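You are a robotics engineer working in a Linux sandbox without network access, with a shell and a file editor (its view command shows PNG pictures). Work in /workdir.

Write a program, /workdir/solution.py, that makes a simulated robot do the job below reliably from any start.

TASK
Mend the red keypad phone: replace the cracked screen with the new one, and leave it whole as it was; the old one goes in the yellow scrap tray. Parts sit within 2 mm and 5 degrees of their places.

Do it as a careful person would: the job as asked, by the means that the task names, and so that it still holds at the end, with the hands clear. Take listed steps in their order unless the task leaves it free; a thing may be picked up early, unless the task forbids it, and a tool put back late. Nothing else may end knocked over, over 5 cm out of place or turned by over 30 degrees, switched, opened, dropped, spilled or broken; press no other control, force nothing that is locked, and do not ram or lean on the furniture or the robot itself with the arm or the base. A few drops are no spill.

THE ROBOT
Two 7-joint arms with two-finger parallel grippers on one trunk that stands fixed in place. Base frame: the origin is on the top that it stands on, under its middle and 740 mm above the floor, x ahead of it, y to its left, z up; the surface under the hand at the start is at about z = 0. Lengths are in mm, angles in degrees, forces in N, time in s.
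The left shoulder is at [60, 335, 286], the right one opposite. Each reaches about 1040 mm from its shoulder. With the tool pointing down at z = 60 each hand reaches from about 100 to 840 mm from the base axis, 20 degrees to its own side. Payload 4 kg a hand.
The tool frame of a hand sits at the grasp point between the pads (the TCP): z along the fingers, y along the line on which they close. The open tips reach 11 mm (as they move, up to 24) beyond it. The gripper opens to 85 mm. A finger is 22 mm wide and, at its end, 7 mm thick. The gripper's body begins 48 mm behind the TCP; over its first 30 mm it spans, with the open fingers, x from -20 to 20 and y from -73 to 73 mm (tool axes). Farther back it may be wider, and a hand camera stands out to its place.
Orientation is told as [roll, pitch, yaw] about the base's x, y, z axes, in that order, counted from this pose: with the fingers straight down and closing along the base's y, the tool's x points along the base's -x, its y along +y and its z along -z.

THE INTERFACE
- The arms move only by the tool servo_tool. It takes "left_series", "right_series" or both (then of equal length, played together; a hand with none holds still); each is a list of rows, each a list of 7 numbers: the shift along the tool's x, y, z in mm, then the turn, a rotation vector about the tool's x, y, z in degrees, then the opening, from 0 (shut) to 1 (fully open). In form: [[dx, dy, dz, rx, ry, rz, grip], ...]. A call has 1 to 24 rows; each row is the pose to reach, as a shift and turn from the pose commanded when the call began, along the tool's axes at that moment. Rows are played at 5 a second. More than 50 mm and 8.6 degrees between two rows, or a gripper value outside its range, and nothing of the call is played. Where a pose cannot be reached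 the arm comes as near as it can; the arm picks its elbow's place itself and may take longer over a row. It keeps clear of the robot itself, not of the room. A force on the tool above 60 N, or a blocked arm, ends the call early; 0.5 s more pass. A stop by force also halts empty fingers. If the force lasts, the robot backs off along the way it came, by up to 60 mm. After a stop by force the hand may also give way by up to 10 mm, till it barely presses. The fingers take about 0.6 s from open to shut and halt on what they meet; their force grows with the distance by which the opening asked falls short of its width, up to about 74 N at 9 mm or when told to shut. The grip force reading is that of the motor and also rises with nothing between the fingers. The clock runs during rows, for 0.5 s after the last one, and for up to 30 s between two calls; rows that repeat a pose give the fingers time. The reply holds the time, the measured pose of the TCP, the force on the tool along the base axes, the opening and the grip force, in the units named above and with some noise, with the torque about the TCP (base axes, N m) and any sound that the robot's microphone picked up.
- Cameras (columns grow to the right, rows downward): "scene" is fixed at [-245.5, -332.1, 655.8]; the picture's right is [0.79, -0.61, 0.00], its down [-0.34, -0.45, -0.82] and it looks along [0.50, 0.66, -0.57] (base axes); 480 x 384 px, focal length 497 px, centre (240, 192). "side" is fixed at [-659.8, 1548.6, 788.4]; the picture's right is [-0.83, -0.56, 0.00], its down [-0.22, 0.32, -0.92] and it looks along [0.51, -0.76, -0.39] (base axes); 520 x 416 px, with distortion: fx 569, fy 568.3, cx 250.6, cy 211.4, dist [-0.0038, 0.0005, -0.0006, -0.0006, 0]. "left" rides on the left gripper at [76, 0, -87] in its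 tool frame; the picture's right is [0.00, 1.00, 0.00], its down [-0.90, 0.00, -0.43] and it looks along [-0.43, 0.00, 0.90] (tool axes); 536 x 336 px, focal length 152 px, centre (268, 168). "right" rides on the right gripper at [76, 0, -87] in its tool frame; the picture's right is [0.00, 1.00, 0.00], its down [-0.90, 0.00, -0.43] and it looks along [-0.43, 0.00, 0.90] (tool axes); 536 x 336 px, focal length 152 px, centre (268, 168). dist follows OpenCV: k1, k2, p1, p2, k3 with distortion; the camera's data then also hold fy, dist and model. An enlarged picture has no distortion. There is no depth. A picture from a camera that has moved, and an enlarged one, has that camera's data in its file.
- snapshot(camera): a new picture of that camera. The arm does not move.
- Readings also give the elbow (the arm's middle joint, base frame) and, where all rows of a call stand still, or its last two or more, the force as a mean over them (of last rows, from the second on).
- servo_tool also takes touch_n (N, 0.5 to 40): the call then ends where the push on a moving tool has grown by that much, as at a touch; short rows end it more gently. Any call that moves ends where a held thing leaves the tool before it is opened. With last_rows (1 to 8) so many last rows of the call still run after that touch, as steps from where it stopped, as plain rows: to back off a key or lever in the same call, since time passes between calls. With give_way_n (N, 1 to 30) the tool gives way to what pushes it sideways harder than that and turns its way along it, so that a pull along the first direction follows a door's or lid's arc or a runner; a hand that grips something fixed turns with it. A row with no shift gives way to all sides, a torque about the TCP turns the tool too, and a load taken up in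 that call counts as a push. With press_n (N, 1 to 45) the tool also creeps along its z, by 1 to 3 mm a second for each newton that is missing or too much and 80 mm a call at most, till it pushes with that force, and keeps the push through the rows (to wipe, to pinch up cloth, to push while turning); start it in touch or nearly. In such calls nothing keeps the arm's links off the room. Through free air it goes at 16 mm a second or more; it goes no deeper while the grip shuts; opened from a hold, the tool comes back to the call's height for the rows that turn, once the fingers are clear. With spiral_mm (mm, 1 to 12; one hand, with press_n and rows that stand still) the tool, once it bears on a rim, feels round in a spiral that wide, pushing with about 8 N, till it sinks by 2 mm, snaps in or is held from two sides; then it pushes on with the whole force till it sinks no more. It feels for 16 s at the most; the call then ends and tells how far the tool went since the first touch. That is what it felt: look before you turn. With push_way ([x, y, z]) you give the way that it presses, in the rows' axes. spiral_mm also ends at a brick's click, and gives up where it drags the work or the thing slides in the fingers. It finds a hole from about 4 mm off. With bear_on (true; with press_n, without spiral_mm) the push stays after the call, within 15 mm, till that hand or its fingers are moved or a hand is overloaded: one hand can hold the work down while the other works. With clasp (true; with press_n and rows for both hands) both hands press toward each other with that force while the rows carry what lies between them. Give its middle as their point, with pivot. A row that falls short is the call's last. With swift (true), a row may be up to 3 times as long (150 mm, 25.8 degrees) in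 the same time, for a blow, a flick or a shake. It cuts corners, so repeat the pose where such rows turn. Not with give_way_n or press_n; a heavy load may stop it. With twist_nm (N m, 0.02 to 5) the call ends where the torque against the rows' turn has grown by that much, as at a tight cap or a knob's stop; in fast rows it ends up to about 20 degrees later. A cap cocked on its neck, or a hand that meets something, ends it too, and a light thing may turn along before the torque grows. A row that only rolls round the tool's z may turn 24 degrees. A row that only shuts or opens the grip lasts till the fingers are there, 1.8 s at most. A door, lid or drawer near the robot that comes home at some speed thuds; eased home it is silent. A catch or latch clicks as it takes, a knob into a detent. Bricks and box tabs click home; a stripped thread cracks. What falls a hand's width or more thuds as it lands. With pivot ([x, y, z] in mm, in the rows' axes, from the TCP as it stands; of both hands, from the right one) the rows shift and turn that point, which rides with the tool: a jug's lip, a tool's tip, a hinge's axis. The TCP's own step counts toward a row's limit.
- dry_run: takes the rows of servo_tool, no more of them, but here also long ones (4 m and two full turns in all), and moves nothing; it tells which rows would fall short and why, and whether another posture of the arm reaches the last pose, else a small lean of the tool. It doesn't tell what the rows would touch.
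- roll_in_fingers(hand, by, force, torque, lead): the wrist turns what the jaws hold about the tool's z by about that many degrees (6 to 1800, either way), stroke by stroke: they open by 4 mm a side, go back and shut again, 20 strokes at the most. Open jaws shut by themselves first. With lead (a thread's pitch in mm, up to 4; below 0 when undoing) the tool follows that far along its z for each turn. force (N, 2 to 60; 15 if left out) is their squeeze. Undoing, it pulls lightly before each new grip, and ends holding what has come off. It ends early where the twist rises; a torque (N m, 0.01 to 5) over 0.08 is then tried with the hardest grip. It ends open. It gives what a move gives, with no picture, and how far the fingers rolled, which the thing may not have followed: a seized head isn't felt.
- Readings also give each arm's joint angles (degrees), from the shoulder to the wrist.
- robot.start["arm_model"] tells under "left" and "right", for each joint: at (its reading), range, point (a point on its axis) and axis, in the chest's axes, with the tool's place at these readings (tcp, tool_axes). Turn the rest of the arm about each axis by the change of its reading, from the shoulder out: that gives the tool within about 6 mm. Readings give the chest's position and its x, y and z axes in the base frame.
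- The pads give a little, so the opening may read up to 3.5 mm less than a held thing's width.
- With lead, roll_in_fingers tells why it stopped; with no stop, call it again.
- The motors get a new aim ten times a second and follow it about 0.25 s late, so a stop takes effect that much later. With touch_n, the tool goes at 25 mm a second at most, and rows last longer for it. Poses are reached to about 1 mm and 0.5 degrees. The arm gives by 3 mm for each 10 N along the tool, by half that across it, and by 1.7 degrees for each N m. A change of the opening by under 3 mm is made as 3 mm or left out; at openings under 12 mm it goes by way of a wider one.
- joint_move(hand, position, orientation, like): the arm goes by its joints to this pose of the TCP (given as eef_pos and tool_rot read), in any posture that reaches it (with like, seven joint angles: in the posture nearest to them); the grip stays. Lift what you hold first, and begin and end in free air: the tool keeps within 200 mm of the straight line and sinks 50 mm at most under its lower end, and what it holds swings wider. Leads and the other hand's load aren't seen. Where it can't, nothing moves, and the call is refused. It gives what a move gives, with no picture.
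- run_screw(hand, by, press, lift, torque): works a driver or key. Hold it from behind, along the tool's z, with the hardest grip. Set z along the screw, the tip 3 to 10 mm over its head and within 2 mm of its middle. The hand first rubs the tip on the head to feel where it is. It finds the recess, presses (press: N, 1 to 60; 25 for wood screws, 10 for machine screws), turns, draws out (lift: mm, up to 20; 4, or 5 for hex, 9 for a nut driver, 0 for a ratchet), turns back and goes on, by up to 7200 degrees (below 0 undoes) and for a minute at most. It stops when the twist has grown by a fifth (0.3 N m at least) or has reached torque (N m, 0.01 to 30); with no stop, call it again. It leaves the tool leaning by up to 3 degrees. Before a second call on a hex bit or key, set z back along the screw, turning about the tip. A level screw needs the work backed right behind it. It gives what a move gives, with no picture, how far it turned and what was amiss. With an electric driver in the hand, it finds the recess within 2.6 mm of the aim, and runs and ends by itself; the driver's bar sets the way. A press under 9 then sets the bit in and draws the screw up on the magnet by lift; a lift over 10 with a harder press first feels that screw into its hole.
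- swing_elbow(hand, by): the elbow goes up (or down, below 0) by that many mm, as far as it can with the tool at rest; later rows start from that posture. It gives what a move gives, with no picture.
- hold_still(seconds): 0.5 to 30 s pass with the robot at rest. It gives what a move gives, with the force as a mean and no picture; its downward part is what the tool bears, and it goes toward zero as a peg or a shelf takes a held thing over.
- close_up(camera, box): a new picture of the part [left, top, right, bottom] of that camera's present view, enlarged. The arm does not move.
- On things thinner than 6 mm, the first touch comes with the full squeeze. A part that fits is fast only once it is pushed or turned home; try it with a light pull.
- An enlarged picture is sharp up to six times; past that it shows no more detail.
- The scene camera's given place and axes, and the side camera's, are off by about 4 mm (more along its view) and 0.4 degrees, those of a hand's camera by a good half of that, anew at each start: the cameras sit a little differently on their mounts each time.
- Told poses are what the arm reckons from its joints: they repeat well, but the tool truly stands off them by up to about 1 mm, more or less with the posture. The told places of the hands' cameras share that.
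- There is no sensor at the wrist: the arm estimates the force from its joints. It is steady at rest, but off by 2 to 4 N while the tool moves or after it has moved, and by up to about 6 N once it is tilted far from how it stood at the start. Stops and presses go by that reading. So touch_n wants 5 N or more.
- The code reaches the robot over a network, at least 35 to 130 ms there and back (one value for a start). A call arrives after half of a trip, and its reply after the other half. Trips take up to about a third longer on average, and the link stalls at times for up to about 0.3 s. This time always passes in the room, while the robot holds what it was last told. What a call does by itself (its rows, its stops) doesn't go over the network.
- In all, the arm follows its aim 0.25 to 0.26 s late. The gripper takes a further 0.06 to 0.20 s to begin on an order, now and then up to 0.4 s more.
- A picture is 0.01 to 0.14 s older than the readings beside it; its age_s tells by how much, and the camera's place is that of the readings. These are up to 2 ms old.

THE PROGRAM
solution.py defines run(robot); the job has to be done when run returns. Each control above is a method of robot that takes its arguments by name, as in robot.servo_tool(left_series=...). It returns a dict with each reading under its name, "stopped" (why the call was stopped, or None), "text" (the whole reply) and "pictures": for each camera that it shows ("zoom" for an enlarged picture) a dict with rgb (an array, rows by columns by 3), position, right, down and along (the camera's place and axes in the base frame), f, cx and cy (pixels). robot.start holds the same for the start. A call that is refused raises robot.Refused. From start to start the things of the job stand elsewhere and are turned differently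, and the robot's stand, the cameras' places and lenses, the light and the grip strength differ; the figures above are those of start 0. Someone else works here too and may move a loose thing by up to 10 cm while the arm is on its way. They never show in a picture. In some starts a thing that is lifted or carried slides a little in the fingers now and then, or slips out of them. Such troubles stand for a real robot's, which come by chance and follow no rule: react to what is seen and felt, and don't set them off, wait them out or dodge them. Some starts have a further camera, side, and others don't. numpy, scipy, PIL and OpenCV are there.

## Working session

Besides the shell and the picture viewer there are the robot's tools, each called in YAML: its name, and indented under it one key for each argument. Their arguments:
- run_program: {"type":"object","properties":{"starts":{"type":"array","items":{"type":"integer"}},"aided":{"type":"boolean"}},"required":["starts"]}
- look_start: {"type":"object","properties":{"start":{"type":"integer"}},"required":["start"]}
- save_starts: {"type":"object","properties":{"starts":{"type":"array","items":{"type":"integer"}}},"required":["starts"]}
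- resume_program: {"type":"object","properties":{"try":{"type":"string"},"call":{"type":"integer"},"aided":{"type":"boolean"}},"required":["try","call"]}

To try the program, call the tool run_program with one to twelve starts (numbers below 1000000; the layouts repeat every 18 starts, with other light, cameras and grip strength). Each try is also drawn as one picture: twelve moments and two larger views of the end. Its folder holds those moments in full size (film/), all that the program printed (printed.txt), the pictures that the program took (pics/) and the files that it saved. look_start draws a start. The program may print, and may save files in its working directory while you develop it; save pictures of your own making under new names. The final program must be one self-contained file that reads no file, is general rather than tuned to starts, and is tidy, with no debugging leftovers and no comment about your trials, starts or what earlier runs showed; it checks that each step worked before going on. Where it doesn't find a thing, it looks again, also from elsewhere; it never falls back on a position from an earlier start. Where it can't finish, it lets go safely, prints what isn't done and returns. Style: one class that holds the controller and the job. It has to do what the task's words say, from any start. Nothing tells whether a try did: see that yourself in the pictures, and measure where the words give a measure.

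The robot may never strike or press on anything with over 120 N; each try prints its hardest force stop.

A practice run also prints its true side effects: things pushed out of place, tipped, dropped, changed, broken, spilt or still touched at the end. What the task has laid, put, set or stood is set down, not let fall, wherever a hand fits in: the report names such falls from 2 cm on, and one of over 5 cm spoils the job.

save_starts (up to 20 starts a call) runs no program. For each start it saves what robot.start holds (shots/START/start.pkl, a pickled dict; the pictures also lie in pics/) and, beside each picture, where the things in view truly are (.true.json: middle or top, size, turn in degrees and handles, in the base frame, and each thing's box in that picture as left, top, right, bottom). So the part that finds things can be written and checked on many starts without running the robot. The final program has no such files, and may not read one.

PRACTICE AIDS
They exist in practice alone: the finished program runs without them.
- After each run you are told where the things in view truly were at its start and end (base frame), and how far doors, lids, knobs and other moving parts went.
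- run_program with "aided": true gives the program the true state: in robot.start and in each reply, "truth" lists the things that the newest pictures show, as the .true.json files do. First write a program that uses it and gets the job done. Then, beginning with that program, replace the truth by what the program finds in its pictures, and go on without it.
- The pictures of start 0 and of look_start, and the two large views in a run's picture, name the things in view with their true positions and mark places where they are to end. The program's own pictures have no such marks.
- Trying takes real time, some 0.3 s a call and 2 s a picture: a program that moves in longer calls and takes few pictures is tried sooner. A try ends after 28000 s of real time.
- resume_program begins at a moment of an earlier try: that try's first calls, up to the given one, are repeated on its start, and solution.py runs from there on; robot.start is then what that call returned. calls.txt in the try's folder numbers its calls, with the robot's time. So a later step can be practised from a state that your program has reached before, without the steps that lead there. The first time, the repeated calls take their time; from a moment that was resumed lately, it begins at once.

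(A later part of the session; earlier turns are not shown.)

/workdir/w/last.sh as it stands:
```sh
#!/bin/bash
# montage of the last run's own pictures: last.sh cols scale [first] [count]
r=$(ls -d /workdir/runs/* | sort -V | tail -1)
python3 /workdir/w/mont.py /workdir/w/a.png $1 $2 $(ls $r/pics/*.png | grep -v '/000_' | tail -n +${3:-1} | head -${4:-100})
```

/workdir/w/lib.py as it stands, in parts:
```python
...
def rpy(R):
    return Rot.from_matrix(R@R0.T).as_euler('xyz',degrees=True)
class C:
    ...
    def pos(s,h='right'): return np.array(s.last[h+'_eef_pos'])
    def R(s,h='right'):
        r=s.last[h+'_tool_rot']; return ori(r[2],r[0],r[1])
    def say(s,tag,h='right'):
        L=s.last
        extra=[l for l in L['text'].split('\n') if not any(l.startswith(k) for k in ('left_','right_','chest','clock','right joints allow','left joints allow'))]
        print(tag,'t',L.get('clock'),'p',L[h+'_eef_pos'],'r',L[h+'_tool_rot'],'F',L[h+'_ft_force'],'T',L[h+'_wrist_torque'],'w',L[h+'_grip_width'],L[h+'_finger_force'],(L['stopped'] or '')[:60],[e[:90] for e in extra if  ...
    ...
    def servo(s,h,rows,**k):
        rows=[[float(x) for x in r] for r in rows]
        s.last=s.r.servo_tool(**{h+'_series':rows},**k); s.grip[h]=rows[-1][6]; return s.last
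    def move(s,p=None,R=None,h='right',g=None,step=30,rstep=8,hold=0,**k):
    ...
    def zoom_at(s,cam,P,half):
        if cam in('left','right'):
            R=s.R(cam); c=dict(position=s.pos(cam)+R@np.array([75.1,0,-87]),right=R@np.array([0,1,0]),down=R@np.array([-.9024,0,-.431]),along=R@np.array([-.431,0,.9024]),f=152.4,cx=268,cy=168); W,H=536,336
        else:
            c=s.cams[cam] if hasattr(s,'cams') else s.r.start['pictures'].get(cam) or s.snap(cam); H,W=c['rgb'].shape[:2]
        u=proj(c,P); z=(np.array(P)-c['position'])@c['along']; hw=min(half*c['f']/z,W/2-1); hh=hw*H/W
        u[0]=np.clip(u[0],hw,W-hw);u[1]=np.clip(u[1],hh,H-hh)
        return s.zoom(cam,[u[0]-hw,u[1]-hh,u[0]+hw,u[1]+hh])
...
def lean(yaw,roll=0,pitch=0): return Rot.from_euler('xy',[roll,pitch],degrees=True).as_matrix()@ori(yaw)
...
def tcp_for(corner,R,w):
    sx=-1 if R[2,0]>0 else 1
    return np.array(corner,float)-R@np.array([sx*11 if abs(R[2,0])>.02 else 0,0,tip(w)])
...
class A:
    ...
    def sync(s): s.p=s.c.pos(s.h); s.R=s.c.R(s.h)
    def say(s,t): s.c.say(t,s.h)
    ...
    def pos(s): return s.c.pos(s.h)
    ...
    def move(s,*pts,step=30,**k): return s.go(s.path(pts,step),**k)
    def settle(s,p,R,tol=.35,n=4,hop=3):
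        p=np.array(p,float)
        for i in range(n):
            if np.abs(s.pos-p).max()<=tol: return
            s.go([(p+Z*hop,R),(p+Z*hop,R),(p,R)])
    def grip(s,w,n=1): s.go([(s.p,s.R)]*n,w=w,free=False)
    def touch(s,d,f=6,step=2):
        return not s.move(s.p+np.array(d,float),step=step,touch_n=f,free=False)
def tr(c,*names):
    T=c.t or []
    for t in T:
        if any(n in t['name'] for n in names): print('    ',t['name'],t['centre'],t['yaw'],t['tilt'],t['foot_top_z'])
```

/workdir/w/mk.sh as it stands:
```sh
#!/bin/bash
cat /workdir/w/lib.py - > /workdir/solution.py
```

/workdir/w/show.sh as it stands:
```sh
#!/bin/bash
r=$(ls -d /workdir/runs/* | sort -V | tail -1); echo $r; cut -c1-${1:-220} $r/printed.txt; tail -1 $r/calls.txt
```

View /workdir/runs/015_start2/film.png

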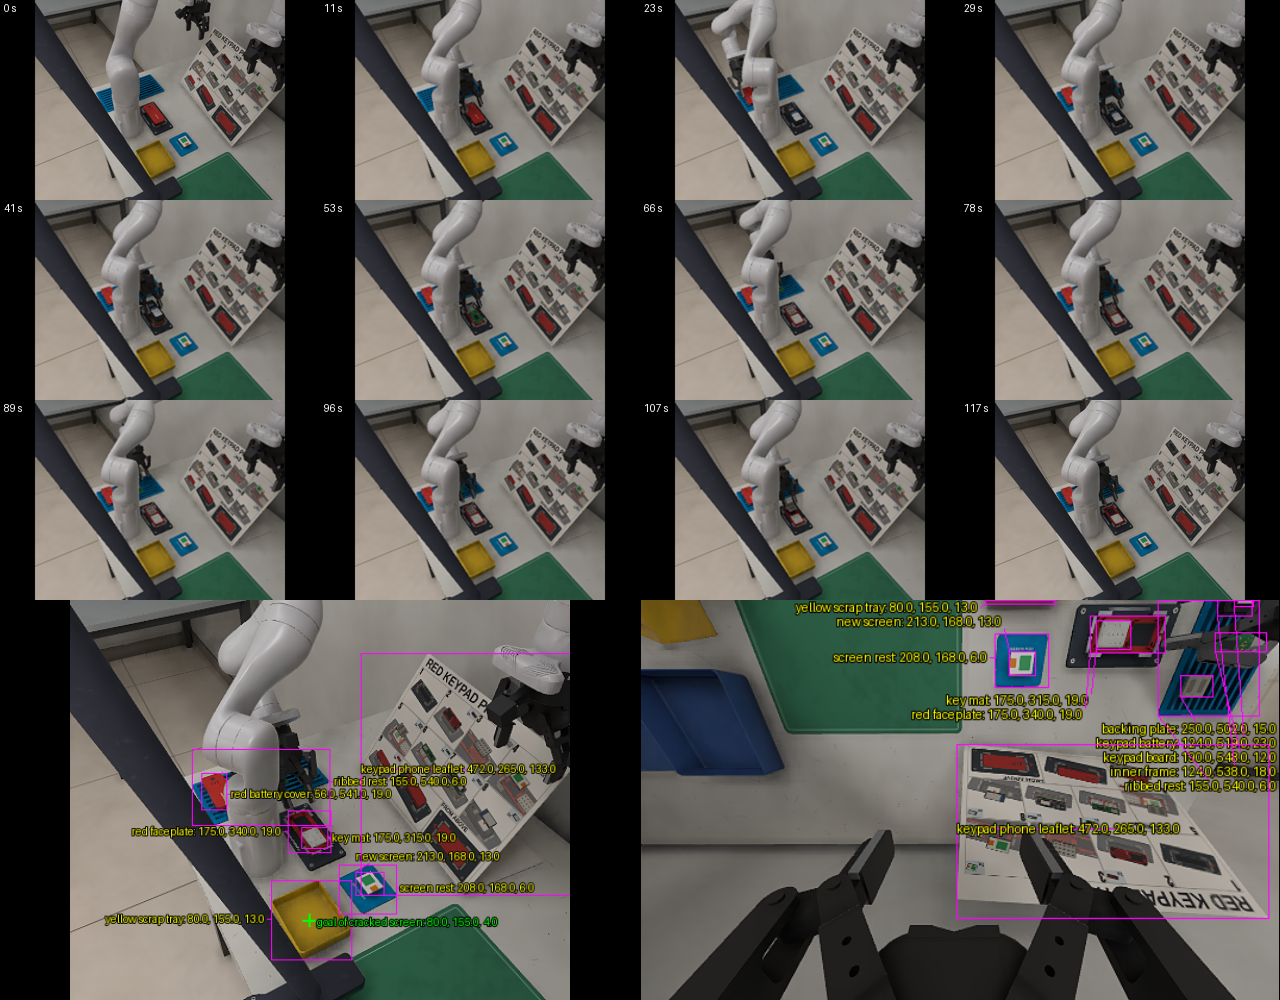

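View /workdir/start0/pics/000_scene.png

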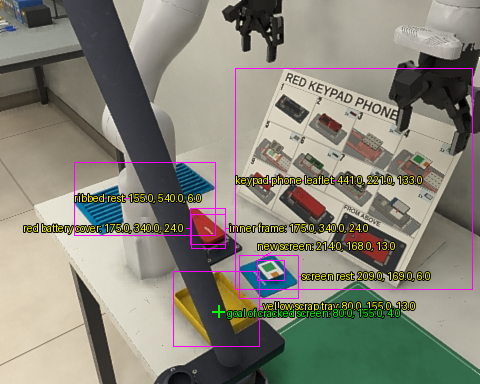

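```bash
cd /workdir; ls runs/015_start2/pics/*.png; python3 w/mont.py w/a.png 3 1 $(ls runs/015_start2/pics/*.png | grep -v 000_); cat w/mont.py
```

```text
runs/015_start2/pics/000_left.png
runs/015_start2/pics/000_right.png
runs/015_start2/pics/000_scene.png
runs/015_start2/pics/000_side.png
runs/015_start2/pics/017_zoom.png
runs/015_start2/pics/023_zoom.png
runs/015_start2/pics/040_zoom.png
runs/015_start2/pics/046_zoom.png
runs/015_start2/pics/062_zoom.png
runs/015_start2/pics/068_zoom.png
runs/015_start2/pics/086_zoom.png
runs/015_start2/pics/092_zoom.png
runs/015_start2/pics/108_zoom.png
runs/015_start2/pics/114_zoom.png
runs/015_start2/pics/117_zoom.png
import sys
from PIL import Image, ImageDraw
def mont(files, out, cols=2, scale=1.0, label=True):
    ims=[Image.open(f).convert('RGB') for f in files]
    ims=[i.resize((int(i.width*scale),int(i.height*scale)),Image.LANCZOS) for i in ims]
    w=max(i.width for i in ims);h=max(i.height for i in ims)
    rows=(len(ims)+cols-1)//cols
    M=Image.new('RGB',(w*cols,h*rows))
    for k,i in enumerate(ims):
        if label: ImageDraw.Draw(i).text((2,2),'/'.join(files[k].split('/')[-3:]).replace('/pics','').replace('runs/',''),fill=(255,0,255))
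        M.paste(i,((k%cols)*w,(k//cols)*h))
    M.save(out)
if __name__=='__main__':
    mont(sys.argv[4:],sys.argv[1],int(sys.argv[2]),float(sys.argv[3]))
```

View /workdir/w/a.png

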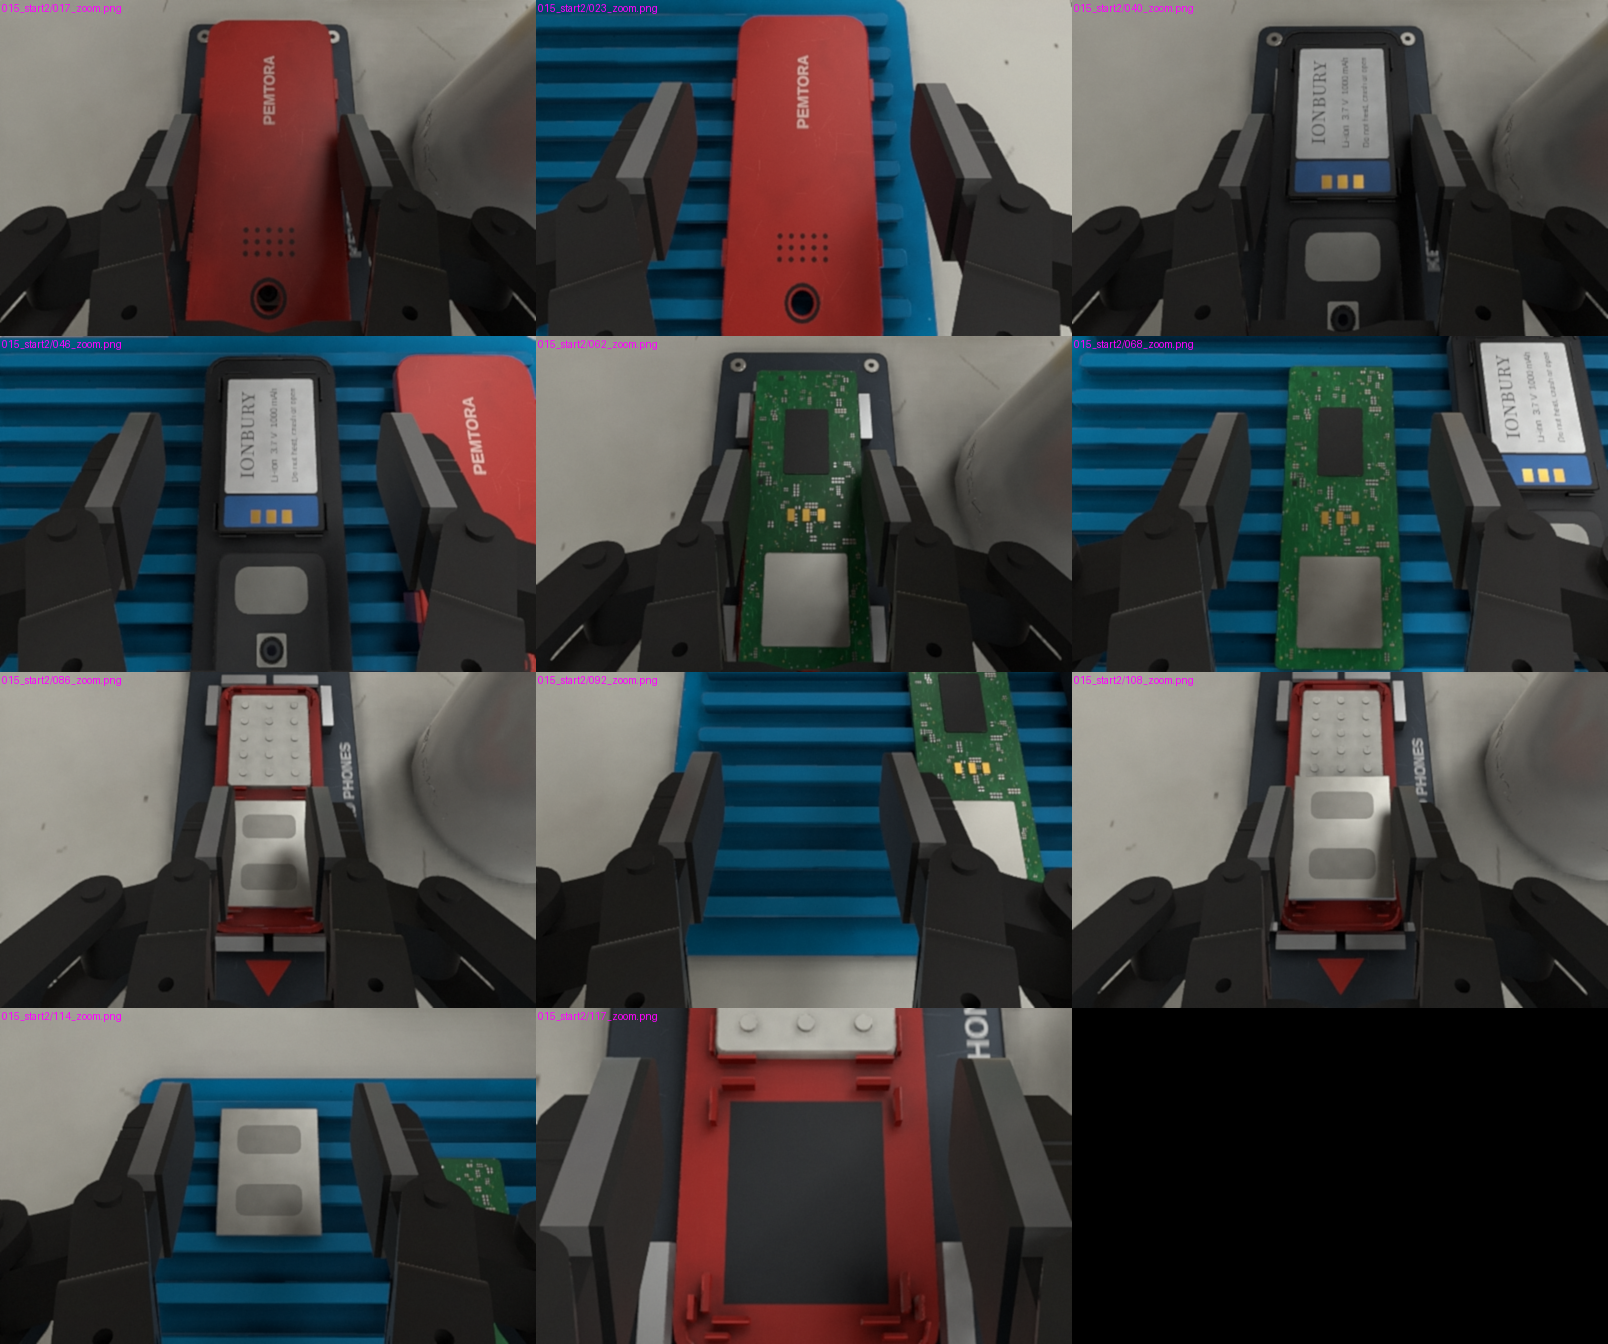

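```bash
cd /workdir; w/mk.sh <<'EOF'
def run(robot):
    c=C(robot); L=A(c,'left'); R=lean(90,-50)
    def land(p,tol=.25): 
        L.move((p+Z*10,R)); L.move(p+Z*3,step=8); L.move(p); L.settle(p,R,tol,6)
    def tap(P,w=20):
        q=tcp_for(P,R,w); L.move((q+Z*4,R),w=w); L.touch(-Z*8,step=1.5); z=L.pos[2]-q[2]+P[2]; L.move(q+Z*6); return round(z,2)
    def press(P,w=20,f=40):
        q=tcp_for(P,R,w); L.move((q+Z*4,R),w=w); L.touch(-Z*8,step=1.5); F0=L.F
        for i in range(14):
            L.move(L.p-Z*1.,free=False); print('    z %.2f'%(L.pos[2]-q[2]+P[2]),L.F-F0,[l for l in c.last['text'].split('\n') if 'heard' in l])
            if (L.F-F0)[2]>f: break
        L.move(q+Z*8)
    g=np.array([250.3,513.2,35.5]); s=np.array([175.1,377.0,41.0])
    L.move([175,513,80],[250,513,70],w=44); land(g); L.say('at'); off=L.pos-g; L.grip(23); L.say('grip')
    L.move(L.p+Z*25,[175,513,62],s+Z*20)
    for d in ((0,0),(0,.7),(0,1.4),(0,2.1),(0,-.7),(0,-1.4),(0,-2.1),(.7,0),(1.4,0),(2.1,0),(-.7,0),(-1.4,0),(-2.1,0)):
        p=s+off+[d[0],d[1],0]
        L.move((p+Z*8,R)); L.move(p+Z*5); L.settle(p+Z*5,R,.25); a=L.pos-s-off; F0=L.F
        L.touch(-Z*8,step=1.5); print(d,'above',a,'touch',L.pos-s-off,L.F-F0,L.w)
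    L.move((s+off+Z*8,R)); L.settle(s+off+Z*5,R,.25); L.touch(-Z*8,step=1.5); L.grip(42); L.move(L.p+Z*10); print('plate top',tap([175,366,21.4]))
    c.zoom_at('left',[175,366,21],50); tr(c,'backing','cracked')
    def put(name,g,s,w,top):
        g=np.array(g); s=np.array(s)
        L.move([175,400,80],[175,g[1],80],[g[0],g[1],75],w=w+8); land(g); off=L.pos-g; L.grip(w-11); L.say(name+' grip')
        L.move(L.p+Z*30,[175,g[1],72],[s[0],s[1],72])
        for d in ((0,0),(0,1),(0,2),(0,-1),(0,-2),(1,0),(2,0),(-1,0),(-2,0),(0,0)):
            p=s+off+[d[0],d[1],0]
            L.move((p+Z*13,R)); L.move(p+Z*10); L.settle(p+Z*10,R,.25); a=L.pos-s-off; F0=L.F
            L.touch(-Z*13,step=1.5); print(d,'above',a,'touch',L.pos-s-off,L.F-F0,L.w,[l for l in c.last['text'].split('\n') if 'heard' in l])
        L.grip(w+8); L.move(L.p+Z*15); c.zoom_at('left',[175,340,25],90); tr(c,name)
        press(top); c.zoom_at('left',[175,340,25],90); tr(c,name)
    put('board',[189.8,558.2,32.2],[175.2,350.6,42.8],39,[175,345,22.8])
    put('frame',[124.5,543.2,36.0],[175.2,344.8,41.4],48,[175,340,31])
    put('cover',[55.6,551.0,43.6],[175.3,349.5,49.2],48,[175,340,32])
EOF
```

```text
(no output)
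```

resume_program:
  try: "runs/015_start2"
  call: 98
  aided: true

```text
start 2: the program ran to its end; ended at 494 s after 347 calls; force stops 0; side effects: kp cover is still touched; picture: runs/017_start2/film.png
truly, at the start (base frame, mm): new screen middle [213.0, 168.0, 13.0], turned -90.0 degrees; inner frame middle [175.0, 340.0, 24.0], turned -90.0 degrees; red battery cover middle [175.0, 340.0, 24.0], turned -90.0 degrees; yellow scrap tray top [80.0, 155.0, 4.0], turned -90.0 degrees; keypad phone leaflet middle [472.0, 265.0, 133.0], turned -95.0 degrees; screen rest middle [208.0, 168.0, 6.0], turned -90.0 degrees; ribbed rest middle [155.0, 540.0, 6.0], turned -90.0 degrees; yellow scrap tray middle [80.0, 155.0, 13.0], turned -90.0 degrees
truly, at the end (base frame, mm): key mat middle [175.0, 315.0, 19.0], turned -90.0 degrees; new screen middle [213.0, 168.0, 13.0], turned -90.0 degrees; backing plate middle [175.0, 366.0, 21.0], turned -90.0 degrees; keypad battery middle [176.0, 321.0, 31.0], turned -90.0 degrees; red faceplate middle [175.0, 340.0, 19.0], turned -90.0 degrees; keypad board middle [175.0, 340.0, 23.0], turned -90.0 degrees; inner frame middle [175.0, 340.0, 24.0], turned -90.0 degrees; red battery cover middle [184.0, 341.0, 28.0], turned -92.0 degrees; yellow scrap tray top [80.0, 155.0, 4.0], turned -90.0 degrees; screen rest middle [208.0, 168.0, 6.0], turned -90.0 degrees; ribbed rest middle [155.0, 540.0, 6.0], turned -90.0 degrees; yellow scrap tray middle [80.0, 155.0, 13.0], turned -90.0 degrees; keypad phone leaflet middle [472.0, 265.0, 133.0], turned -95.0 degrees
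ouch [1.9 0.2 6.5] [ 0.3 -0.5  0.4] 48.1 []
(-1, 0) above [-1.2  0.1 10.2] touch [-0.8  0.2  1.2] [0.  0.2 2.5] 48.1 []
(-2, 0) above [-2.3  0.  10.1] touch [-1.   0.4  1.3] [ 1.6 -0.8  1.2] 48.1 []
(0, 0) above [-0.1  0.1 10.1] touch [-0.6  0.3  1.5] [ 0.8 -0.2  2.2] 48.1 []
     inner frame [175.0, 340.0, 25.0] -90.0 0 [18.0, 32.0]
    z 31.84 [-0.1  0.3  2.3] []
    z 31.74 [-0.2  1.1  5.5] []
    z 31.74 [1.8 0.7 8. ] []
    z 31.64 [ 0.1  2.  11.4] []
    z 31.54 [ 0.   2.7 14.7] []
    z 31.54 [ 1.6  2.1 16.6] []
    z 31.44 [-1.6  2.1 19.5] []
    z 31.34 [ 1.6  2.6 22.5] []
    z 30.94 [-1.4  2.8 25.8] []
    z 30.94 [-0.8  2.7 25.7] []
    z 30.94 [ 0.9  3.1 28.7] []
    z 30.84 [-1.8  3.8 31.6] []
    z 30.74 [-0.6  3.4 34. ] []
    z 30.64 [-0.6  3.6 37. ] []
     inner frame [175.0, 340.0, 25.0] -90.0 0 [18.0, 32.0]
cover grip t 407.0 p [55.7, 551.2, 43.6] r [0.0, 50.0, 89.7] F [-1.8, 0.1, 0.9] T [-0.04, -0.31, 0.18] w 48.1 73.0  []
(0, 0) above [ 0.2  0.2 10.2] touch [ 0.4  0.3 10. ] [-0.3  0.4  1.4] 48.1 []
(0, 1) above [-0.5  0.8 10.4] touch [-0.   0.4  1.2] [ 0.3 -0.1  3. ] 48.1 []
(0, 2) above [-0.   2.2  9.6] touch [0.3 0.4 2. ] [-0.3 -1.9  0. ] 48.1 []
(0, -1) above [ 0.1 -0.8  9.9] touch [-0.  -0.5  1.9] [ 1.9 -1.   2.8] 48.1 []
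(0, -2) above [-0.1 -2.1 10.2] touch [-0.  -0.7  2.2] [ 0.1  3.3 -2.4] 48.1 []
(1, 0) above [ 0.8  0.  10.3] touch [ 0.7  0.1 10.2] [0.2 1.4 0.7] 48.1 []
(2, 0) above [ 2.  -0.6 10.3] touch [ 1.8 -0.6 10.3] [-0.2 -0.3  0. ] 48.1 []
(-1, 0) above [-1.1 -0.9 10.1] touch [-1.  -0.1  1.4] [-0.6 -0.8  1. ] 48.1 []
(-2, 0) above [-1.8 -0.2 10.2] touch [-1.8 -0.1 10.1] [ 0.   0.4 -1.1] 48.1 []
(0, 0) above [ 0.1 -0.2 10.2] touch [ 0.2 -0.2 10.2] [ 0.7  0.2 -0.8] 48.1 []
     red battery cover [177.0, 341.0, 30.0] -89.0 8 [18.0, 43.0]
    z 35.64 [-3.7  1.3  2. ] []
    z 35.54 [-3.2  1.5  4.3] []
    z 35.34 [-3.3  1.8  7.3] []
    z 35.14 [-3.5  2.4 10.4] []
    z 35.04 [-5.   1.7 13.4] []
    z 34.94 [-4.2  3.4 16.7] []
    z 34.94 [-5.2  3.3 18.4] []
    z 34.84 [-5.8  3.  19.6] []
    z 34.74 [-6.5  3.3 22.5] []
    z 34.64 [-6.6  3.5 25.4] []
    z 34.54 [-7.   4.  28.3] []
    z 34.94 [-5.3  0.2 28.9] ['heard: snap']
    z 33.64 [-7.   2.3 32. ] []
    z 33.54 [-7.2  2.8 35. ] []
!! t 493.6 p [173.8, 351.9, 63.9] r [1.4, 50.1, 90.6] F [-3.5, 0.5, -2.5] T [-0.46, -0.14, 0.02] w 18.4 1.2 stopped in row 1 (left hand): the held thing left the tool;  []
     red battery cover [184.0, 341.0, 28.0] -92.0 28 [7.0, 50.0]
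```

```bash
cd /workdir; w/show.sh 170
```

```text
/workdir/runs/017_start2
at t 124.5 p [250.3, 513.2, 35.7] r [0.0, 50.0, 89.9] F [-0.3, 1.7, 0.1] T [-0.34, -0.02, 0.01] w 44.8 0.0  []
grip t 125.6 p [250.2, 513.3, 35.7] r [0.0, 50.0, 90.0] F [-0.3, 2.0, 0.1] T [-0.37, -0.01, 0.01] w 34.0 73.9  []
(0, 0) above [0.1 0.1 5. ] touch [ 0.3 -0.1 -0.2] [1.4 2.7 3.4] 34.0
(0, 0.7) above [-0.2  0.7  5.2] touch [-0.1  0.2 -0.2] [-2.1  1.4  0.5] 34.0
(0, 1.4) above [0.1 1.6 5. ] touch [0.4 1.8 4.9] [ 0.3 -0.3  0.9] 34.0
(0, 2.1) above [0.  1.9 5. ] touch [0.1 2.  4.7] [-0.5 -0.3  0. ] 34.0
(0, -0.7) above [-0.1 -0.8  4.7] touch [-0.1 -0.7  4. ] [ 0.2 -1.3  1.2] 34.0
(0, -1.4) above [ 0.  -1.3  5. ] touch [-0.2 -0.2  0. ] [ 1.8 -1.2  1.1] 34.0
(0, -2.1) above [ 0.2 -2.   5. ] touch [ 0.4 -2.   4.7] [ 0.2  0.  -1.2] 34.0
(0.7, 0) above [0.7 0.1 5. ] touch [0.6 0.1 4.5] [-0.4 -0.1  0.8] 34.0
(1.4, 0) above [ 0.9 -0.1  4.7] touch [ 0.9 -0.1  4.3] [ 0.3 -1.4 -0.5] 34.0
(2.1, 0) above [2.3 0.2 5.2] touch [2.5 0.3 5. ] [-0.4  0.   1. ] 34.0
(-0.7, 0) above [-0.8  0.1  5.1] touch [-0.3  0.2  3.5] [ 1.5 -0.9 -1.7] 34.0
(-1.4, 0) above [-1.4 -0.3  5.1] touch [-0.9 -0.1  4.4] [-0.1 -0.5  1. ] 34.0
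(-2.1, 0) above [-2.3  0.2  5. ] touch [-2.2  0.2  4.7] [ 0.5 -0.8  0.9] 34.0
plate top 21.14
     backing plate [175.0, 366.0, 21.0] -90.0 0 [20.0, 21.0]
     cracked screen [175.0, 366.0, 18.0] -90.0 0 [16.0, 20.0]
board grip t 215.4 p [190.1, 558.3, 32.4] r [-0.6, 50.1, 89.7] F [-0.5, 1.6, 2.6] T [-0.04, -0.23, -0.01] w 38.9 71.9  []
(0, 0) above [ 0.1  0.2 10.2] touch [0.3 0.2 1.6] [-0.3 -1.6  1.6] 38.9 []
(0, 1) above [-0.3  1.1 10.1] touch [0.  0.4 1.5] [-1.  -0.2  1.5] 38.9 []
(0, 2) above [ 0.   2.2 10.2] touch [0.4 0.5 3. ] [-2.  -1.2 -1.5] 38.9 []
(0, -1) above [ 0.1 -0.8  9.9] touch [-0.1 -0.3  1.7] [-0.1 -1.   1.9] 38.9 []
(0, -2) above [-0.1 -2.  10.1] touch [ 0.1 -2.5  2. ] [ 0.5 -0.2  3.3] 38.9 []
(1, 0) above [ 0.6 -0.2  9.7] touch [ 0.3 -0.1  1.4] [-2.3  0.5 -0.1] 38.9 []
(2, 0) above [ 1.9 -0.1 10. ] touch [2.5 0.  1.8] [0.7 1.2 0.4] 38.9 []
(-1, 0) above [-1.  -0.2  9.8] touch [-0.6 -0.4  1.5] [-1.7 -1.6  2.1] 38.9 []
(-2, 0) above [-2.2  0.2  9.8] touch [-2.6  0.   1.8] [0.6 1.4 0. ] 38.9 []
(0, 0) above [ 0.1 -0.3 10.1] touch [-0.2 -0.5  1.7] [2.5 0.7 0.6] 38.9 []
     keypad board [175.0, 340.0, 24.0] -91.0 0 [23.0, 26.0]
    z 23.94 [ 0.  -0.3  1.6] []
    z 23.74 [-0.3  0.1  4.5] []
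    z 23.54 [-0.7  0.6  7.8] []
    z 23.74 [0.5 0.3 9.9] []
    z 23.54 [-1.1  1.6 13.5] []
    z 23.54 [-0.9  1.6 13.5] []
    z 23.44 [ 0.1  1.1 15.9] []
    z 23.24 [-1.6  2.4 19.3] []
    z 22.14 [ 0.7  2.4 21.3] ['heard: snap']
    z 22.14 [-1.5  2.8 23.6] []
    z 22.14 [-1.6  3.4 26.6] []
    z 22.04 [-1.8  3.8 29.5] []
    z 21.94 [-1.8  4.3 32.4] []
    z 21.94 [-1.9  5.  35.4] []
     keypad board [175.0, 340.0, 23.0] -90.0 0 [22.0, 24.0]
frame grip t 315.2 p [124.5, 543.5, 36.1] r [-0.3, 50.4, 89.9] F [-1.8, 2.7, 1.5] T [-0.34, -0.34, 0.1] w 48.1 68.6  []
(0, 0) above [ 0.   0.2 10. ] touch [0.1 0.1 1.7] [1.2 2.1 1.1] 48.1 []
(0, 1) above [0.2 1.1 9.9] touch [-0.1  0.6  1.3] [1.2 0.  2. ] 48.1 []
(0, 2) above [0.2 2.  9.8] touch [-0.2  1.2  1.5] [-0.3 -0.6  1.2] 48.1 []
(0, -1) above [ 0.  -0.8  9.9] touch [-0.5  0.   1.5] [0.3 0.3 2.2] 48.1 []
(0, -2) above [ 0.2 -2.  10.2] touch [ 0.5 -2.3  0.8] [-0.8 -0.6  1.6] 48.1 []
(1, 0) above [ 1.4 -0.3  9.7] touch [1.8 0.  6.2] [-0.2 -0.3  3.1] 48.1 []
(2, 0) above [ 1.9 -0.1  9.8] touch [1.9 0.2 6.5] [ 0.3 -0.5  0.4] 48.1 []
(-1, 0) above [-1.2  0.1 10.2] touch [-0.8  0.2  1.2] [0.  0.2 2.5] 48.1 []
(-2, 0) above [-2.3  0.  10.1] touch [-1.   0.4  1.3] [ 1.6 -0.8  1.2] 48.1 []
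(0, 0) above [-0.1  0.1 10.1] touch [-0.6  0.3  1.5] [ 0.8 -0.2  2.2] 48.1 []
     inner frame [175.0, 340.0, 25.0] -90.0 0 [18.0, 32.0]
    z 31.84 [-0.1  0.3  2.3] []
    z 31.74 [-0.2  1.1  5.5] []
    z 31.74 [1.8 0.7 8. ] []
    z 31.64 [ 0.1  2.  11.4] []
    z 31.54 [ 0.   2.7 14.7] []
    z 31.54 [ 1.6  2.1 16.6] []
    z 31.44 [-1.6  2.1 19.5] []
    z 31.34 [ 1.6  2.6 22.5] []
    z 30.94 [-1.4  2.8 25.8] []
    z 30.94 [-0.8  2.7 25.7] []
    z 30.94 [ 0.9  3.1 28.7] []
    z 30.84 [-1.8  3.8 31.6] []
    z 30.74 [-0.6  3.4 34. ] []
    z 30.64 [-0.6  3.6 37. ] []
     inner frame [175.0, 340.0, 25.0] -90.0 0 [18.0, 32.0]
cover grip t 407.0 p [55.7, 551.2, 43.6] r [0.0, 50.0, 89.7] F [-1.8, 0.1, 0.9] T [-0.04, -0.31, 0.18] w 48.1 73.0  []
(0, 0) above [ 0.2  0.2 10.2] touch [ 0.4  0.3 10. ] [-0.3  0.4  1.4] 48.1 []
(0, 1) above [-0.5  0.8 10.4] touch [-0.   0.4  1.2] [ 0.3 -0.1  3. ] 48.1 []
(0, 2) above [-0.   2.2  9.6] touch [0.3 0.4 2. ] [-0.3 -1.9  0. ] 48.1 []
(0, -1) above [ 0.1 -0.8  9.9] touch [-0.  -0.5  1.9] [ 1.9 -1.   2.8] 48.1 []
(0, -2) above [-0.1 -2.1 10.2] touch [-0.  -0.7  2.2] [ 0.1  3.3 -2.4] 48.1 []
(1, 0) above [ 0.8  0.  10.3] touch [ 0.7  0.1 10.2] [0.2 1.4 0.7] 48.1 []
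(2, 0) above [ 2.  -0.6 10.3] touch [ 1.8 -0.6 10.3] [-0.2 -0.3  0. ] 48.1 []
(-1, 0) above [-1.1 -0.9 10.1] touch [-1.  -0.1  1.4] [-0.6 -0.8  1. ] 48.1 []
(-2, 0) above [-1.8 -0.2 10.2] touch [-1.8 -0.1 10.1] [ 0.   0.4 -1.1] 48.1 []
(0, 0) above [ 0.1 -0.2 10.2] touch [ 0.2 -0.2 10.2] [ 0.7  0.2 -0.8] 48.1 []
     red battery cover [177.0, 341.0, 30.0] -89.0 8 [18.0, 43.0]
    z 35.64 [-3.7  1.3  2. ] []
    z 35.54 [-3.2  1.5  4.3] []
    z 35.34 [-3.3  1.8  7.3] []
    z 35.14 [-3.5  2.4 10.4] []
    z 35.04 [-5.   1.7 13.4] []
    z 34.94 [-4.2  3.4 16.7] []
    z 34.94 [-5.2  3.3 18.4] []
    z 34.84 [-5.8  3.  19.6] []
    z 34.74 [-6.5  3.3 22.5] []
    z 34.64 [-6.6  3.5 25.4] []
    z 34.54 [-7.   4.  28.3] []
    z 34.94 [-5.3  0.2 28.9] ['heard: snap']
    z 33.64 [-7.   2.3 32. ] []
    z 33.54 [-7.2  2.8 35. ] []
!! t 493.6 p [173.8, 351.9, 63.9] r [1.4, 50.1, 90.6] F [-3.5, 0.5, -2.5] T [-0.46, -0.14, 0.02] w 18.4 1.2 stopped in row 1 (left hand): the held thing left the tool;  [
     red battery cover [184.0, 341.0, 28.0] -92.0 28 [7.0, 50.0]
445 493.7 s close_up
```

```bash
cd /workdir; w/last.sh 3 0.8
```

```text
(no output)
```

View /workdir/w/a.png

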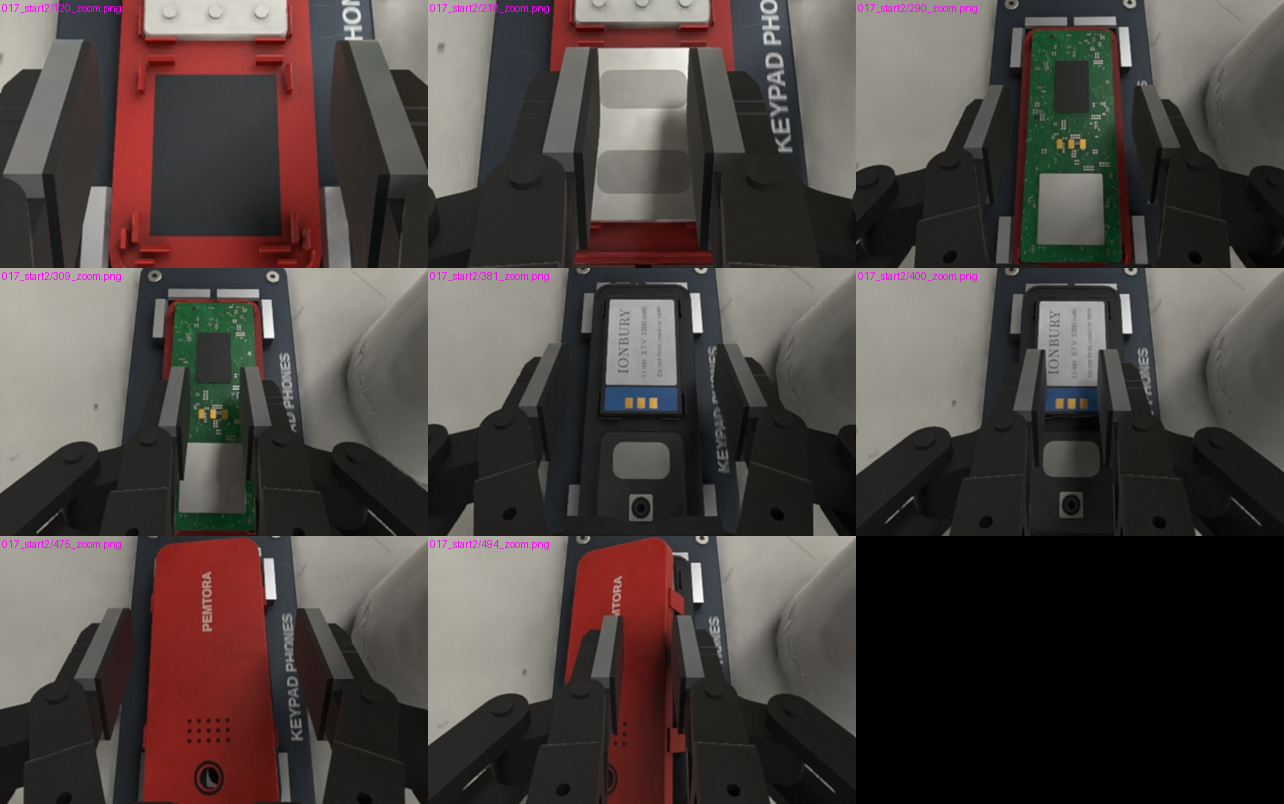

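```bash
cd /workdir; w/mk.sh <<'EOF'
def run(robot):
    c=C(robot); L=A(c,'left'); R=lean(90,-50)
    def ex(): return [l[:150] for l in c.last['text'].split('\n') if not any(l.startswith(k) for k in ('left','right','chest','clock'))]
    def land(p,tol=.25): 
        L.move((p+Z*10,R)); L.move(p+Z*3,step=8); L.move(p); L.settle(p,R,tol,6)
    def spiral(f,mm=2,n=3):
        t=c.last['clock']
        k=dict(spiral_mm=mm) if mm else {}
        c.servo('left',[[0,0,0,0,0,0,c.grip['left']]]*n,press_n=f,push_way=[float(v) for v in L.R.T@(-Z)],**k); L.sync(); return round(c.last['clock']-t,1)
    g=np.array([250.3,513.2,35.5]); s=np.array([175.1,377.0,41.0])
    L.move([175,513,80],[250,513,70],w=44); land(g); L.say('at'); off=L.pos-g; L.grip(23); L.say('grip')
    L.move(L.p+Z*25,[175,513,62],s+Z*20)
    for d in ((0,1.5),(0,-1.5),(1.5,0),(-1.5,0),(1,1),(0,0)):
        p=s+off+[d[0],d[1],0]
        L.move((p+Z*9,R)); L.move(p+Z*6); L.settle(p+Z*6,R,.25); a=L.pos-s-off; F0=L.F
        t=spiral(10); print(d,'above',a,'end',L.pos-s-off,L.F-F0,L.w,t,ex())
    L.grip(42); L.move(L.p+Z*10)
    c.zoom_at('left',[175,366,21],50); tr(c,'backing','cracked')
    def put(name,g,s,w,h):
        g=np.array(g); s=np.array(s)
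        L.move([175,400,80],[175,g[1],80],[g[0],g[1],75],w=w+8); land(g); off=L.pos-g; L.grip(w-11); L.say(name+' grip')
        L.move(L.p+Z*30,[175,g[1],72],[s[0],s[1],72])
        for d in ((0,1.5),(0,-1.5),(1.5,0),(-1.5,0),(1,1),(0,0)):
            p=s+off+[d[0],d[1],0]
            L.move((p+Z*(h+3),R)); L.move(p+Z*h); L.settle(p+Z*h,R,.25); a=L.pos-s-off; F0=L.F
            t=spiral(8); print(d,'above',a,'end',L.pos-s-off,rpy(c.R('left')),L.F-F0,L.w,t,ex())
        if L.pos[2]-s[2]>3: return
        for f in (20,30,40,45):
            t=spiral(f,0,8); print(f,'end',L.pos-s-off,L.F-F0,L.w,t,ex())
        L.grip(w+8); L.move(L.p+Z*15); c.zoom_at('left',[175,340,25],90); tr(c,name,'battery')
    put('board',[189.8,558.2,32.2],[175.2,350.6,42.8],39,7)
    put('frame',[124.5,543.2,36.0],[175.2,344.8,41.4],48,9)
    put('cover',[55.6,551.0,43.6],[175.3,349.5,49.2],48,12)
EOF
```

```text
(no output)
```

resume_program:
  try: "runs/015_start2"
  call: 98
  aided: true

```text
start 2: the program ran to its end; ended at 610 s after 199 calls; force stops 0; side effects: none; picture: runs/018_start2/film.png
truly, at the start (base frame, mm): new screen middle [213.0, 168.0, 13.0], turned -90.0 degrees; inner frame middle [175.0, 340.0, 24.0], turned -90.0 degrees; red battery cover middle [175.0, 340.0, 24.0], turned -90.0 degrees; yellow scrap tray top [80.0, 155.0, 4.0], turned -90.0 degrees; keypad phone leaflet middle [472.0, 265.0, 133.0], turned -95.0 degrees; screen rest middle [208.0, 168.0, 6.0], turned -90.0 degrees; ribbed rest middle [155.0, 540.0, 6.0], turned -90.0 degrees; yellow scrap tray middle [80.0, 155.0, 13.0], turned -90.0 degrees
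truly, at the end (base frame, mm): key mat middle [175.0, 315.0, 19.0], turned -90.0 degrees; new screen middle [213.0, 168.0, 13.0], turned -90.0 degrees; backing plate middle [175.0, 366.0, 21.0], turned -90.0 degrees; keypad battery middle [175.0, 321.0, 28.0], turned -89.0 degrees; red faceplate middle [175.0, 340.0, 19.0], turned -90.0 degrees; keypad board middle [175.0, 340.0, 23.0], turned -90.0 degrees; inner frame middle [175.0, 340.0, 24.0], turned -89.0 degrees; red battery cover middle [175.0, 340.0, 24.0], turned -89.0 degrees; cracked screen middle [175.0, 366.0, 18.0], turned -90.0 degrees; yellow scrap tray top [80.0, 155.0, 4.0], turned -90.0 degrees; screen rest middle [208.0, 168.0, 6.0], turned -90.0 degrees; ribbed rest middle [155.0, 540.0, 6.0], turned -90.0 degrees; yellow scrap tray middle [80.0, 155.0, 13.0], turned -90.0 degrees; keypad phone leaflet middle [472.0, 265.0, 133.0], turned -95.0 degrees
st touch: [0.4, 0.3, -0.1]']
20 end [0.3 0.  0.9] [-3.1  1.7 17.4] 48.1 2.2 []
30 end [0.4 0.  0.8] [-3.8  2.8 26.1] 48.1 2.1 []
40 end [-0.3  0.5 -0.2] [-6.3  4.7 39.2] 48.1 2.2 ['heard: snap']
45 end [-0.3  0.5 -0.3] [-3.6  4.5 44.8] 48.1 2.2 []
     keypad battery [175.0, 321.0, 28.0] -89.0 0 [26.0, 31.0]
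     inner frame [175.0, 340.0, 24.0] -89.0 0 [17.0, 31.0]
     red battery cover [56.0, 541.0, 19.0] -90.0 0 [11.0, 26.0]
cover grip t 524.7 p [55.8, 551.0, 43.6] r [-0.1, 49.7, 90.2] F [-2.1, 0.2, 1.5] T [0.05, -0.26, 0.2] w 48.1 73.6  []
(0, 1.5) above [-0.   1.6 12. ] end [-2.4  3.6  6.2] [-3.2 52.6 86.3] [ 4.8 -1.3  6.2] 48.1 17.4 ['the left tool went since the first touch: [-2.9, 2.0, -2.5]']
(0, -1.5) above [-0.3 -1.  11.8] end [-0.3 -0.1  1.1] [ 0.  49.2 91.5] [-0.4  1.2  4.1] 48.1 5.3 ['the left tool went since the first touch: [0.2, 0.8, -7.0]', 'stopped in row 3 (left hand): it sank and bears again, or is held from two sides; the commanded pose is now the measured one']
(1.5, 0) above [ 1.7 -0.2 12.1] end [-0.5 -2.1  1.1] [ 0.  50.3 91.7] [-0.1  0.7  1. ] 48.1 6.5 ['the left tool went since the first touch: [-2.3, -1.5, -8.0]', 'stopped in row 3 (left hand): it sank and bears again, or is held from two sides; the commanded pose is now the measured one']
(-1.5, 0) above [-1.5 -0.2 11.9] end [-0.4 -2.   1. ] [ 0.2 50.1 91.1] [3.3 0.6 3.2] 48.1 6.3 ['the left tool went since the first touch: [1.0, -2.1, -7.3]', 'stopped in row 3 (left hand): it sank and bears again, or is held from two sides; the commanded pose is now the measured one']
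(1, 1) above [ 1.3  0.7 12.6] end [-0.6  0.   0.9] [-0.  50.2 91.5] [-0.5  0.3  0.9] 48.1 6.0 ['the left tool went since the first touch: [-1.9, -0.8, -7.4]', 'stopped in row 3 (left hand): it sank and bears again, or is held from two sides; the commanded pose is now the measured one']
(0, 0) above [-0.1  0.2 11.8] end [-0.7  0.2  1.1] [ 0.1 50.2 91.7] [-1.4 -0.5  0.5] 48.1 4.8 ['the left tool went since the first touch: [-0.8, 0.1, -7.5]', 'stopped in row 3 (left hand): it sank and bears again, or is held from two sides; the commanded pose is now the measured one']
20 end [-0.7  0.4 -0.4] [-0.7  4.3 19.3] 48.1 2.2 ['heard: snap']
30 end [-0.7  0.5 -0.5] [-1.2  5.5 28.3] 48.1 2.2 []
40 end [-0.7  0.6 -0.6] [-1.7  7.  37. ] 48.1 2.3 []
45 end [-0.7  0.6 -0.6] [-2.1  7.9 42.9] 48.1 2.1 []
     keypad battery [175.0, 321.0, 28.0] -89.0 0 [26.0, 31.0]
     red battery cover [175.0, 340.0, 24.0] -89.0 0 [17.0, 32.0]
```

```bash
cd /workdir; w/show.sh 330 | head -32
```

```text
/workdir/runs/018_start2
at t 122.1 p [250.2, 513.4, 35.4] r [0.0, 50.0, 90.0] F [-2.0, 1.8, 3.2] T [-0.05, -0.18, 0.18] w 44.8 0.1  []
grip t 123.3 p [250.1, 513.4, 35.4] r [0.1, 50.0, 90.0] F [-1.9, 2.0, 3.5] T [-0.06, -0.16, 0.14] w 34.0 73.6  []
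(0, 1.5) above [0.2 1.7 6. ] end [ 0.4  0.4 -0.4] [-1.2  0.9  7.3] 34.0 17.9 ['the left tool went since the first touch: [0.1, -0.2, -0.4]']
(0, -1.5) above [-0.2 -1.4  5.9] end [-0.4 -0.4 -0.2] [ 1.  -0.1  0.2] 34.0 7.1 ['the left tool went since the first touch: [-0.4, 0.6, -4.1]', 'stopped in row 3 (left hand): it sank and bears again, or is held from two sides; the commanded pose is now the measured one']
(1.5, 0) above [1.5 0.1 6. ] end [ 0.  -0.1 -0.3] [ 0.8  0.8 -0.6] 34.0 7.3 ['the left tool went since the first touch: [-1.4, 0.0, -4.3]', 'stopped in row 3 (left hand): it sank and bears again, or is held from two sides; the commanded pose is now the measured one']
(-1.5, 0) above [-1.7  0.   6. ] end [ 0.8  0.3 -0.2] [-2.3 -1.4  2. ] 34.0 7.7 ['the left tool went since the first touch: [1.3, 0.4, -4.0]', 'stopped in row 3 (left hand): it sank and bears again, or is held from two sides; the commanded pose is now the measured one']
(1, 1) above [0.9 1.  6.1] end [-0.1  0.5 -0.6] [1.5 1.2 1.3] 34.0 10.1 ['the left tool went since the first touch: [-1.3, -0.3, -4.5]', 'stopped in row 3 (left hand): it sank and bears again, or is held from two sides; the commanded pose is now the measured one']
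(0, 0) above [ 0.4 -0.1  6.2] end [0.5 0.5 0.3] [-3.2  4.1 -1.1] 34.0 17.6 ['the left tool went since the first touch: [0.6, 0.4, 0.5]']
     backing plate [175.0, 366.0, 21.0] -90.0 0 [20.0, 21.0]
     cracked screen [175.0, 366.0, 18.0] -90.0 0 [16.0, 20.0]
board grip t 235.9 p [190.4, 558.2, 32.3] r [-0.1, 49.9, 89.7] F [-1.0, 0.5, -0.1] T [-0.23, -0.28, 0.11] w 38.9 72.2  []
(0, 1.5) above [-0.1  1.4  7.2] end [-0.3  1.   0.8] [-0.3 51.8 89.1] [-6.8 -4.   6.6] 38.9 17.6 ['the left tool went since the first touch: [0.3, 0.7, -0.4]']
(0, -1.5) above [ 0.2 -1.3  6.5] end [0.1 0.4 0.9] [ 0.3 51.1 90.3] [-1.7 -2.9 -0.2] 38.9 7.8 ['the left tool went since the first touch: [0.1, 0.9, 0.1]', 'stopped in row 3 (left hand): it sank and bears again, or is held from two sides; the commanded pose is now the measured one']
(1.5, 0) above [1.5 0.  6.8] end [-0.3  0.6  1. ] [ 0.4 50.8 90.2] [ 1.5 -0.9  0.4] 38.9 8.4 ['the left tool went since the first touch: [-1.9, 0.9, -0.5]', 'stopped in row 3 (left hand): it sank and bears again, or is held from two sides; the commanded pose is now the measured one']
(-1.5, 0) above [-1.5  0.   7.6] end [-0.2 -0.1  1.1] [ 0.5 50.3 90.3] [-2.9  0.9  1.1] 38.9 6.4 ['the left tool went since the first touch: [1.0, 0.2, 0.2]', 'stopped in row 3 (left hand): it sank and bears again, or is held from two sides; the commanded pose is now the measured one']
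(1, 1) above [1.1 1.2 6.7] end [-0.1  0.5  0.9] [ 0.5 50.7 91.1] [ 0.5 -0.6  0.7] 38.9 16.8 ['the left tool went since the first touch: [-1.4, -0.6, -0.4]', 'stopped in row 3 (left hand): it sank and bears again, or is held from two sides; the commanded pose is now the measured one']
(0, 0) above [ 0.  -0.2  7. ] end [-1.5  0.6  0.8] [-0.1 50.8 89.7] [ 7.8 -3.1  4.3] 38.9 17.7 ['the left tool went since the first touch: [-1.2, 0.9, 0.0]']
20 end [-1.5  0.8  0.5] [ 7.5 -2.4 17.7] 38.9 2.1 []
30 end [-1.3  1.   0.3] [ 7.1 -0.6 29.5] 38.9 2.2 []
40 end [-0.6  0.8 -0.9] [ 5.7  0.9 40.5] 38.9 2.1 ['heard: snap']
45 end [-0.6  0.8 -1. ] [ 5.3  1.4 43. ] 38.9 2.2 []
     keypad battery [124.0, 519.0, 23.0] -90.0 0 [20.0, 25.0]
     keypad board [175.0, 340.0, 23.0] -90.0 0 [22.0, 24.0]
     red battery cover [56.0, 541.0, 19.0] -90.0 0 [11.0, 26.0]
frame grip t 357.6 p [124.4, 543.4, 35.9] r [0.3, 49.8, 90.5] F [-3.4, 2.2, 2.0] T [-0.21, -0.41, 0.23] w 48.1 68.9  []
(0, 1.5) above [0.1 1.9 9. ] end [-0.4 -0.5  1.2] [ 0.  50.3 90.3] [ 3.3 12.5  7.5] 48.1 17.8 ['the left tool went since the first touch: [-0.6, -1.0, -0.2]']
(0, -1.5) above [-0.1 -2.2  8.7] end [0.2 0.3 1. ] [ 0.5 50.4 91.6] [-2.4  0.7 10.2] 48.1 17.8 ['the left tool went since the first touch: [0.6, 0.4, -0.1]']
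(1.5, 0) above [ 1.6 -0.3  9.1] end [-0.5 -0.1  1. ] [ 0.1 50.3 89.7] [7.3 0.4 7.5] 48.1 17.8 ['the left tool went since the first touch: [-1.1, 0.0, 0.0]']
(-1.5, 0) above [-1.6  0.1  8.5] end [-0.9  0.1  1.5] [-0.7 49.9 89.2] [6.8 3.7 0.2] 48.1 17.8 ['the left tool went since the first touch: [-0.3, -0.2, 0.5]']
(1, 1) above [1.  0.9 9.1] end [0.8 0.3 1.1] [ 0.7 50.5 91.8] [-13.5   4.4  10. ] 48.1 17.7 ['the left tool went since the first touch: [0.5, -0.1, 0.0]']
(0, 0) above [-0.3  0.4  9.1] end [0.2 0.  1. ] [ 0.3 50.5 92.1] [-1.6  1.9  7.5] 48.1 17.7 ['the left tool went since the first touch: [0.4, 0.3, -0.1]']
```

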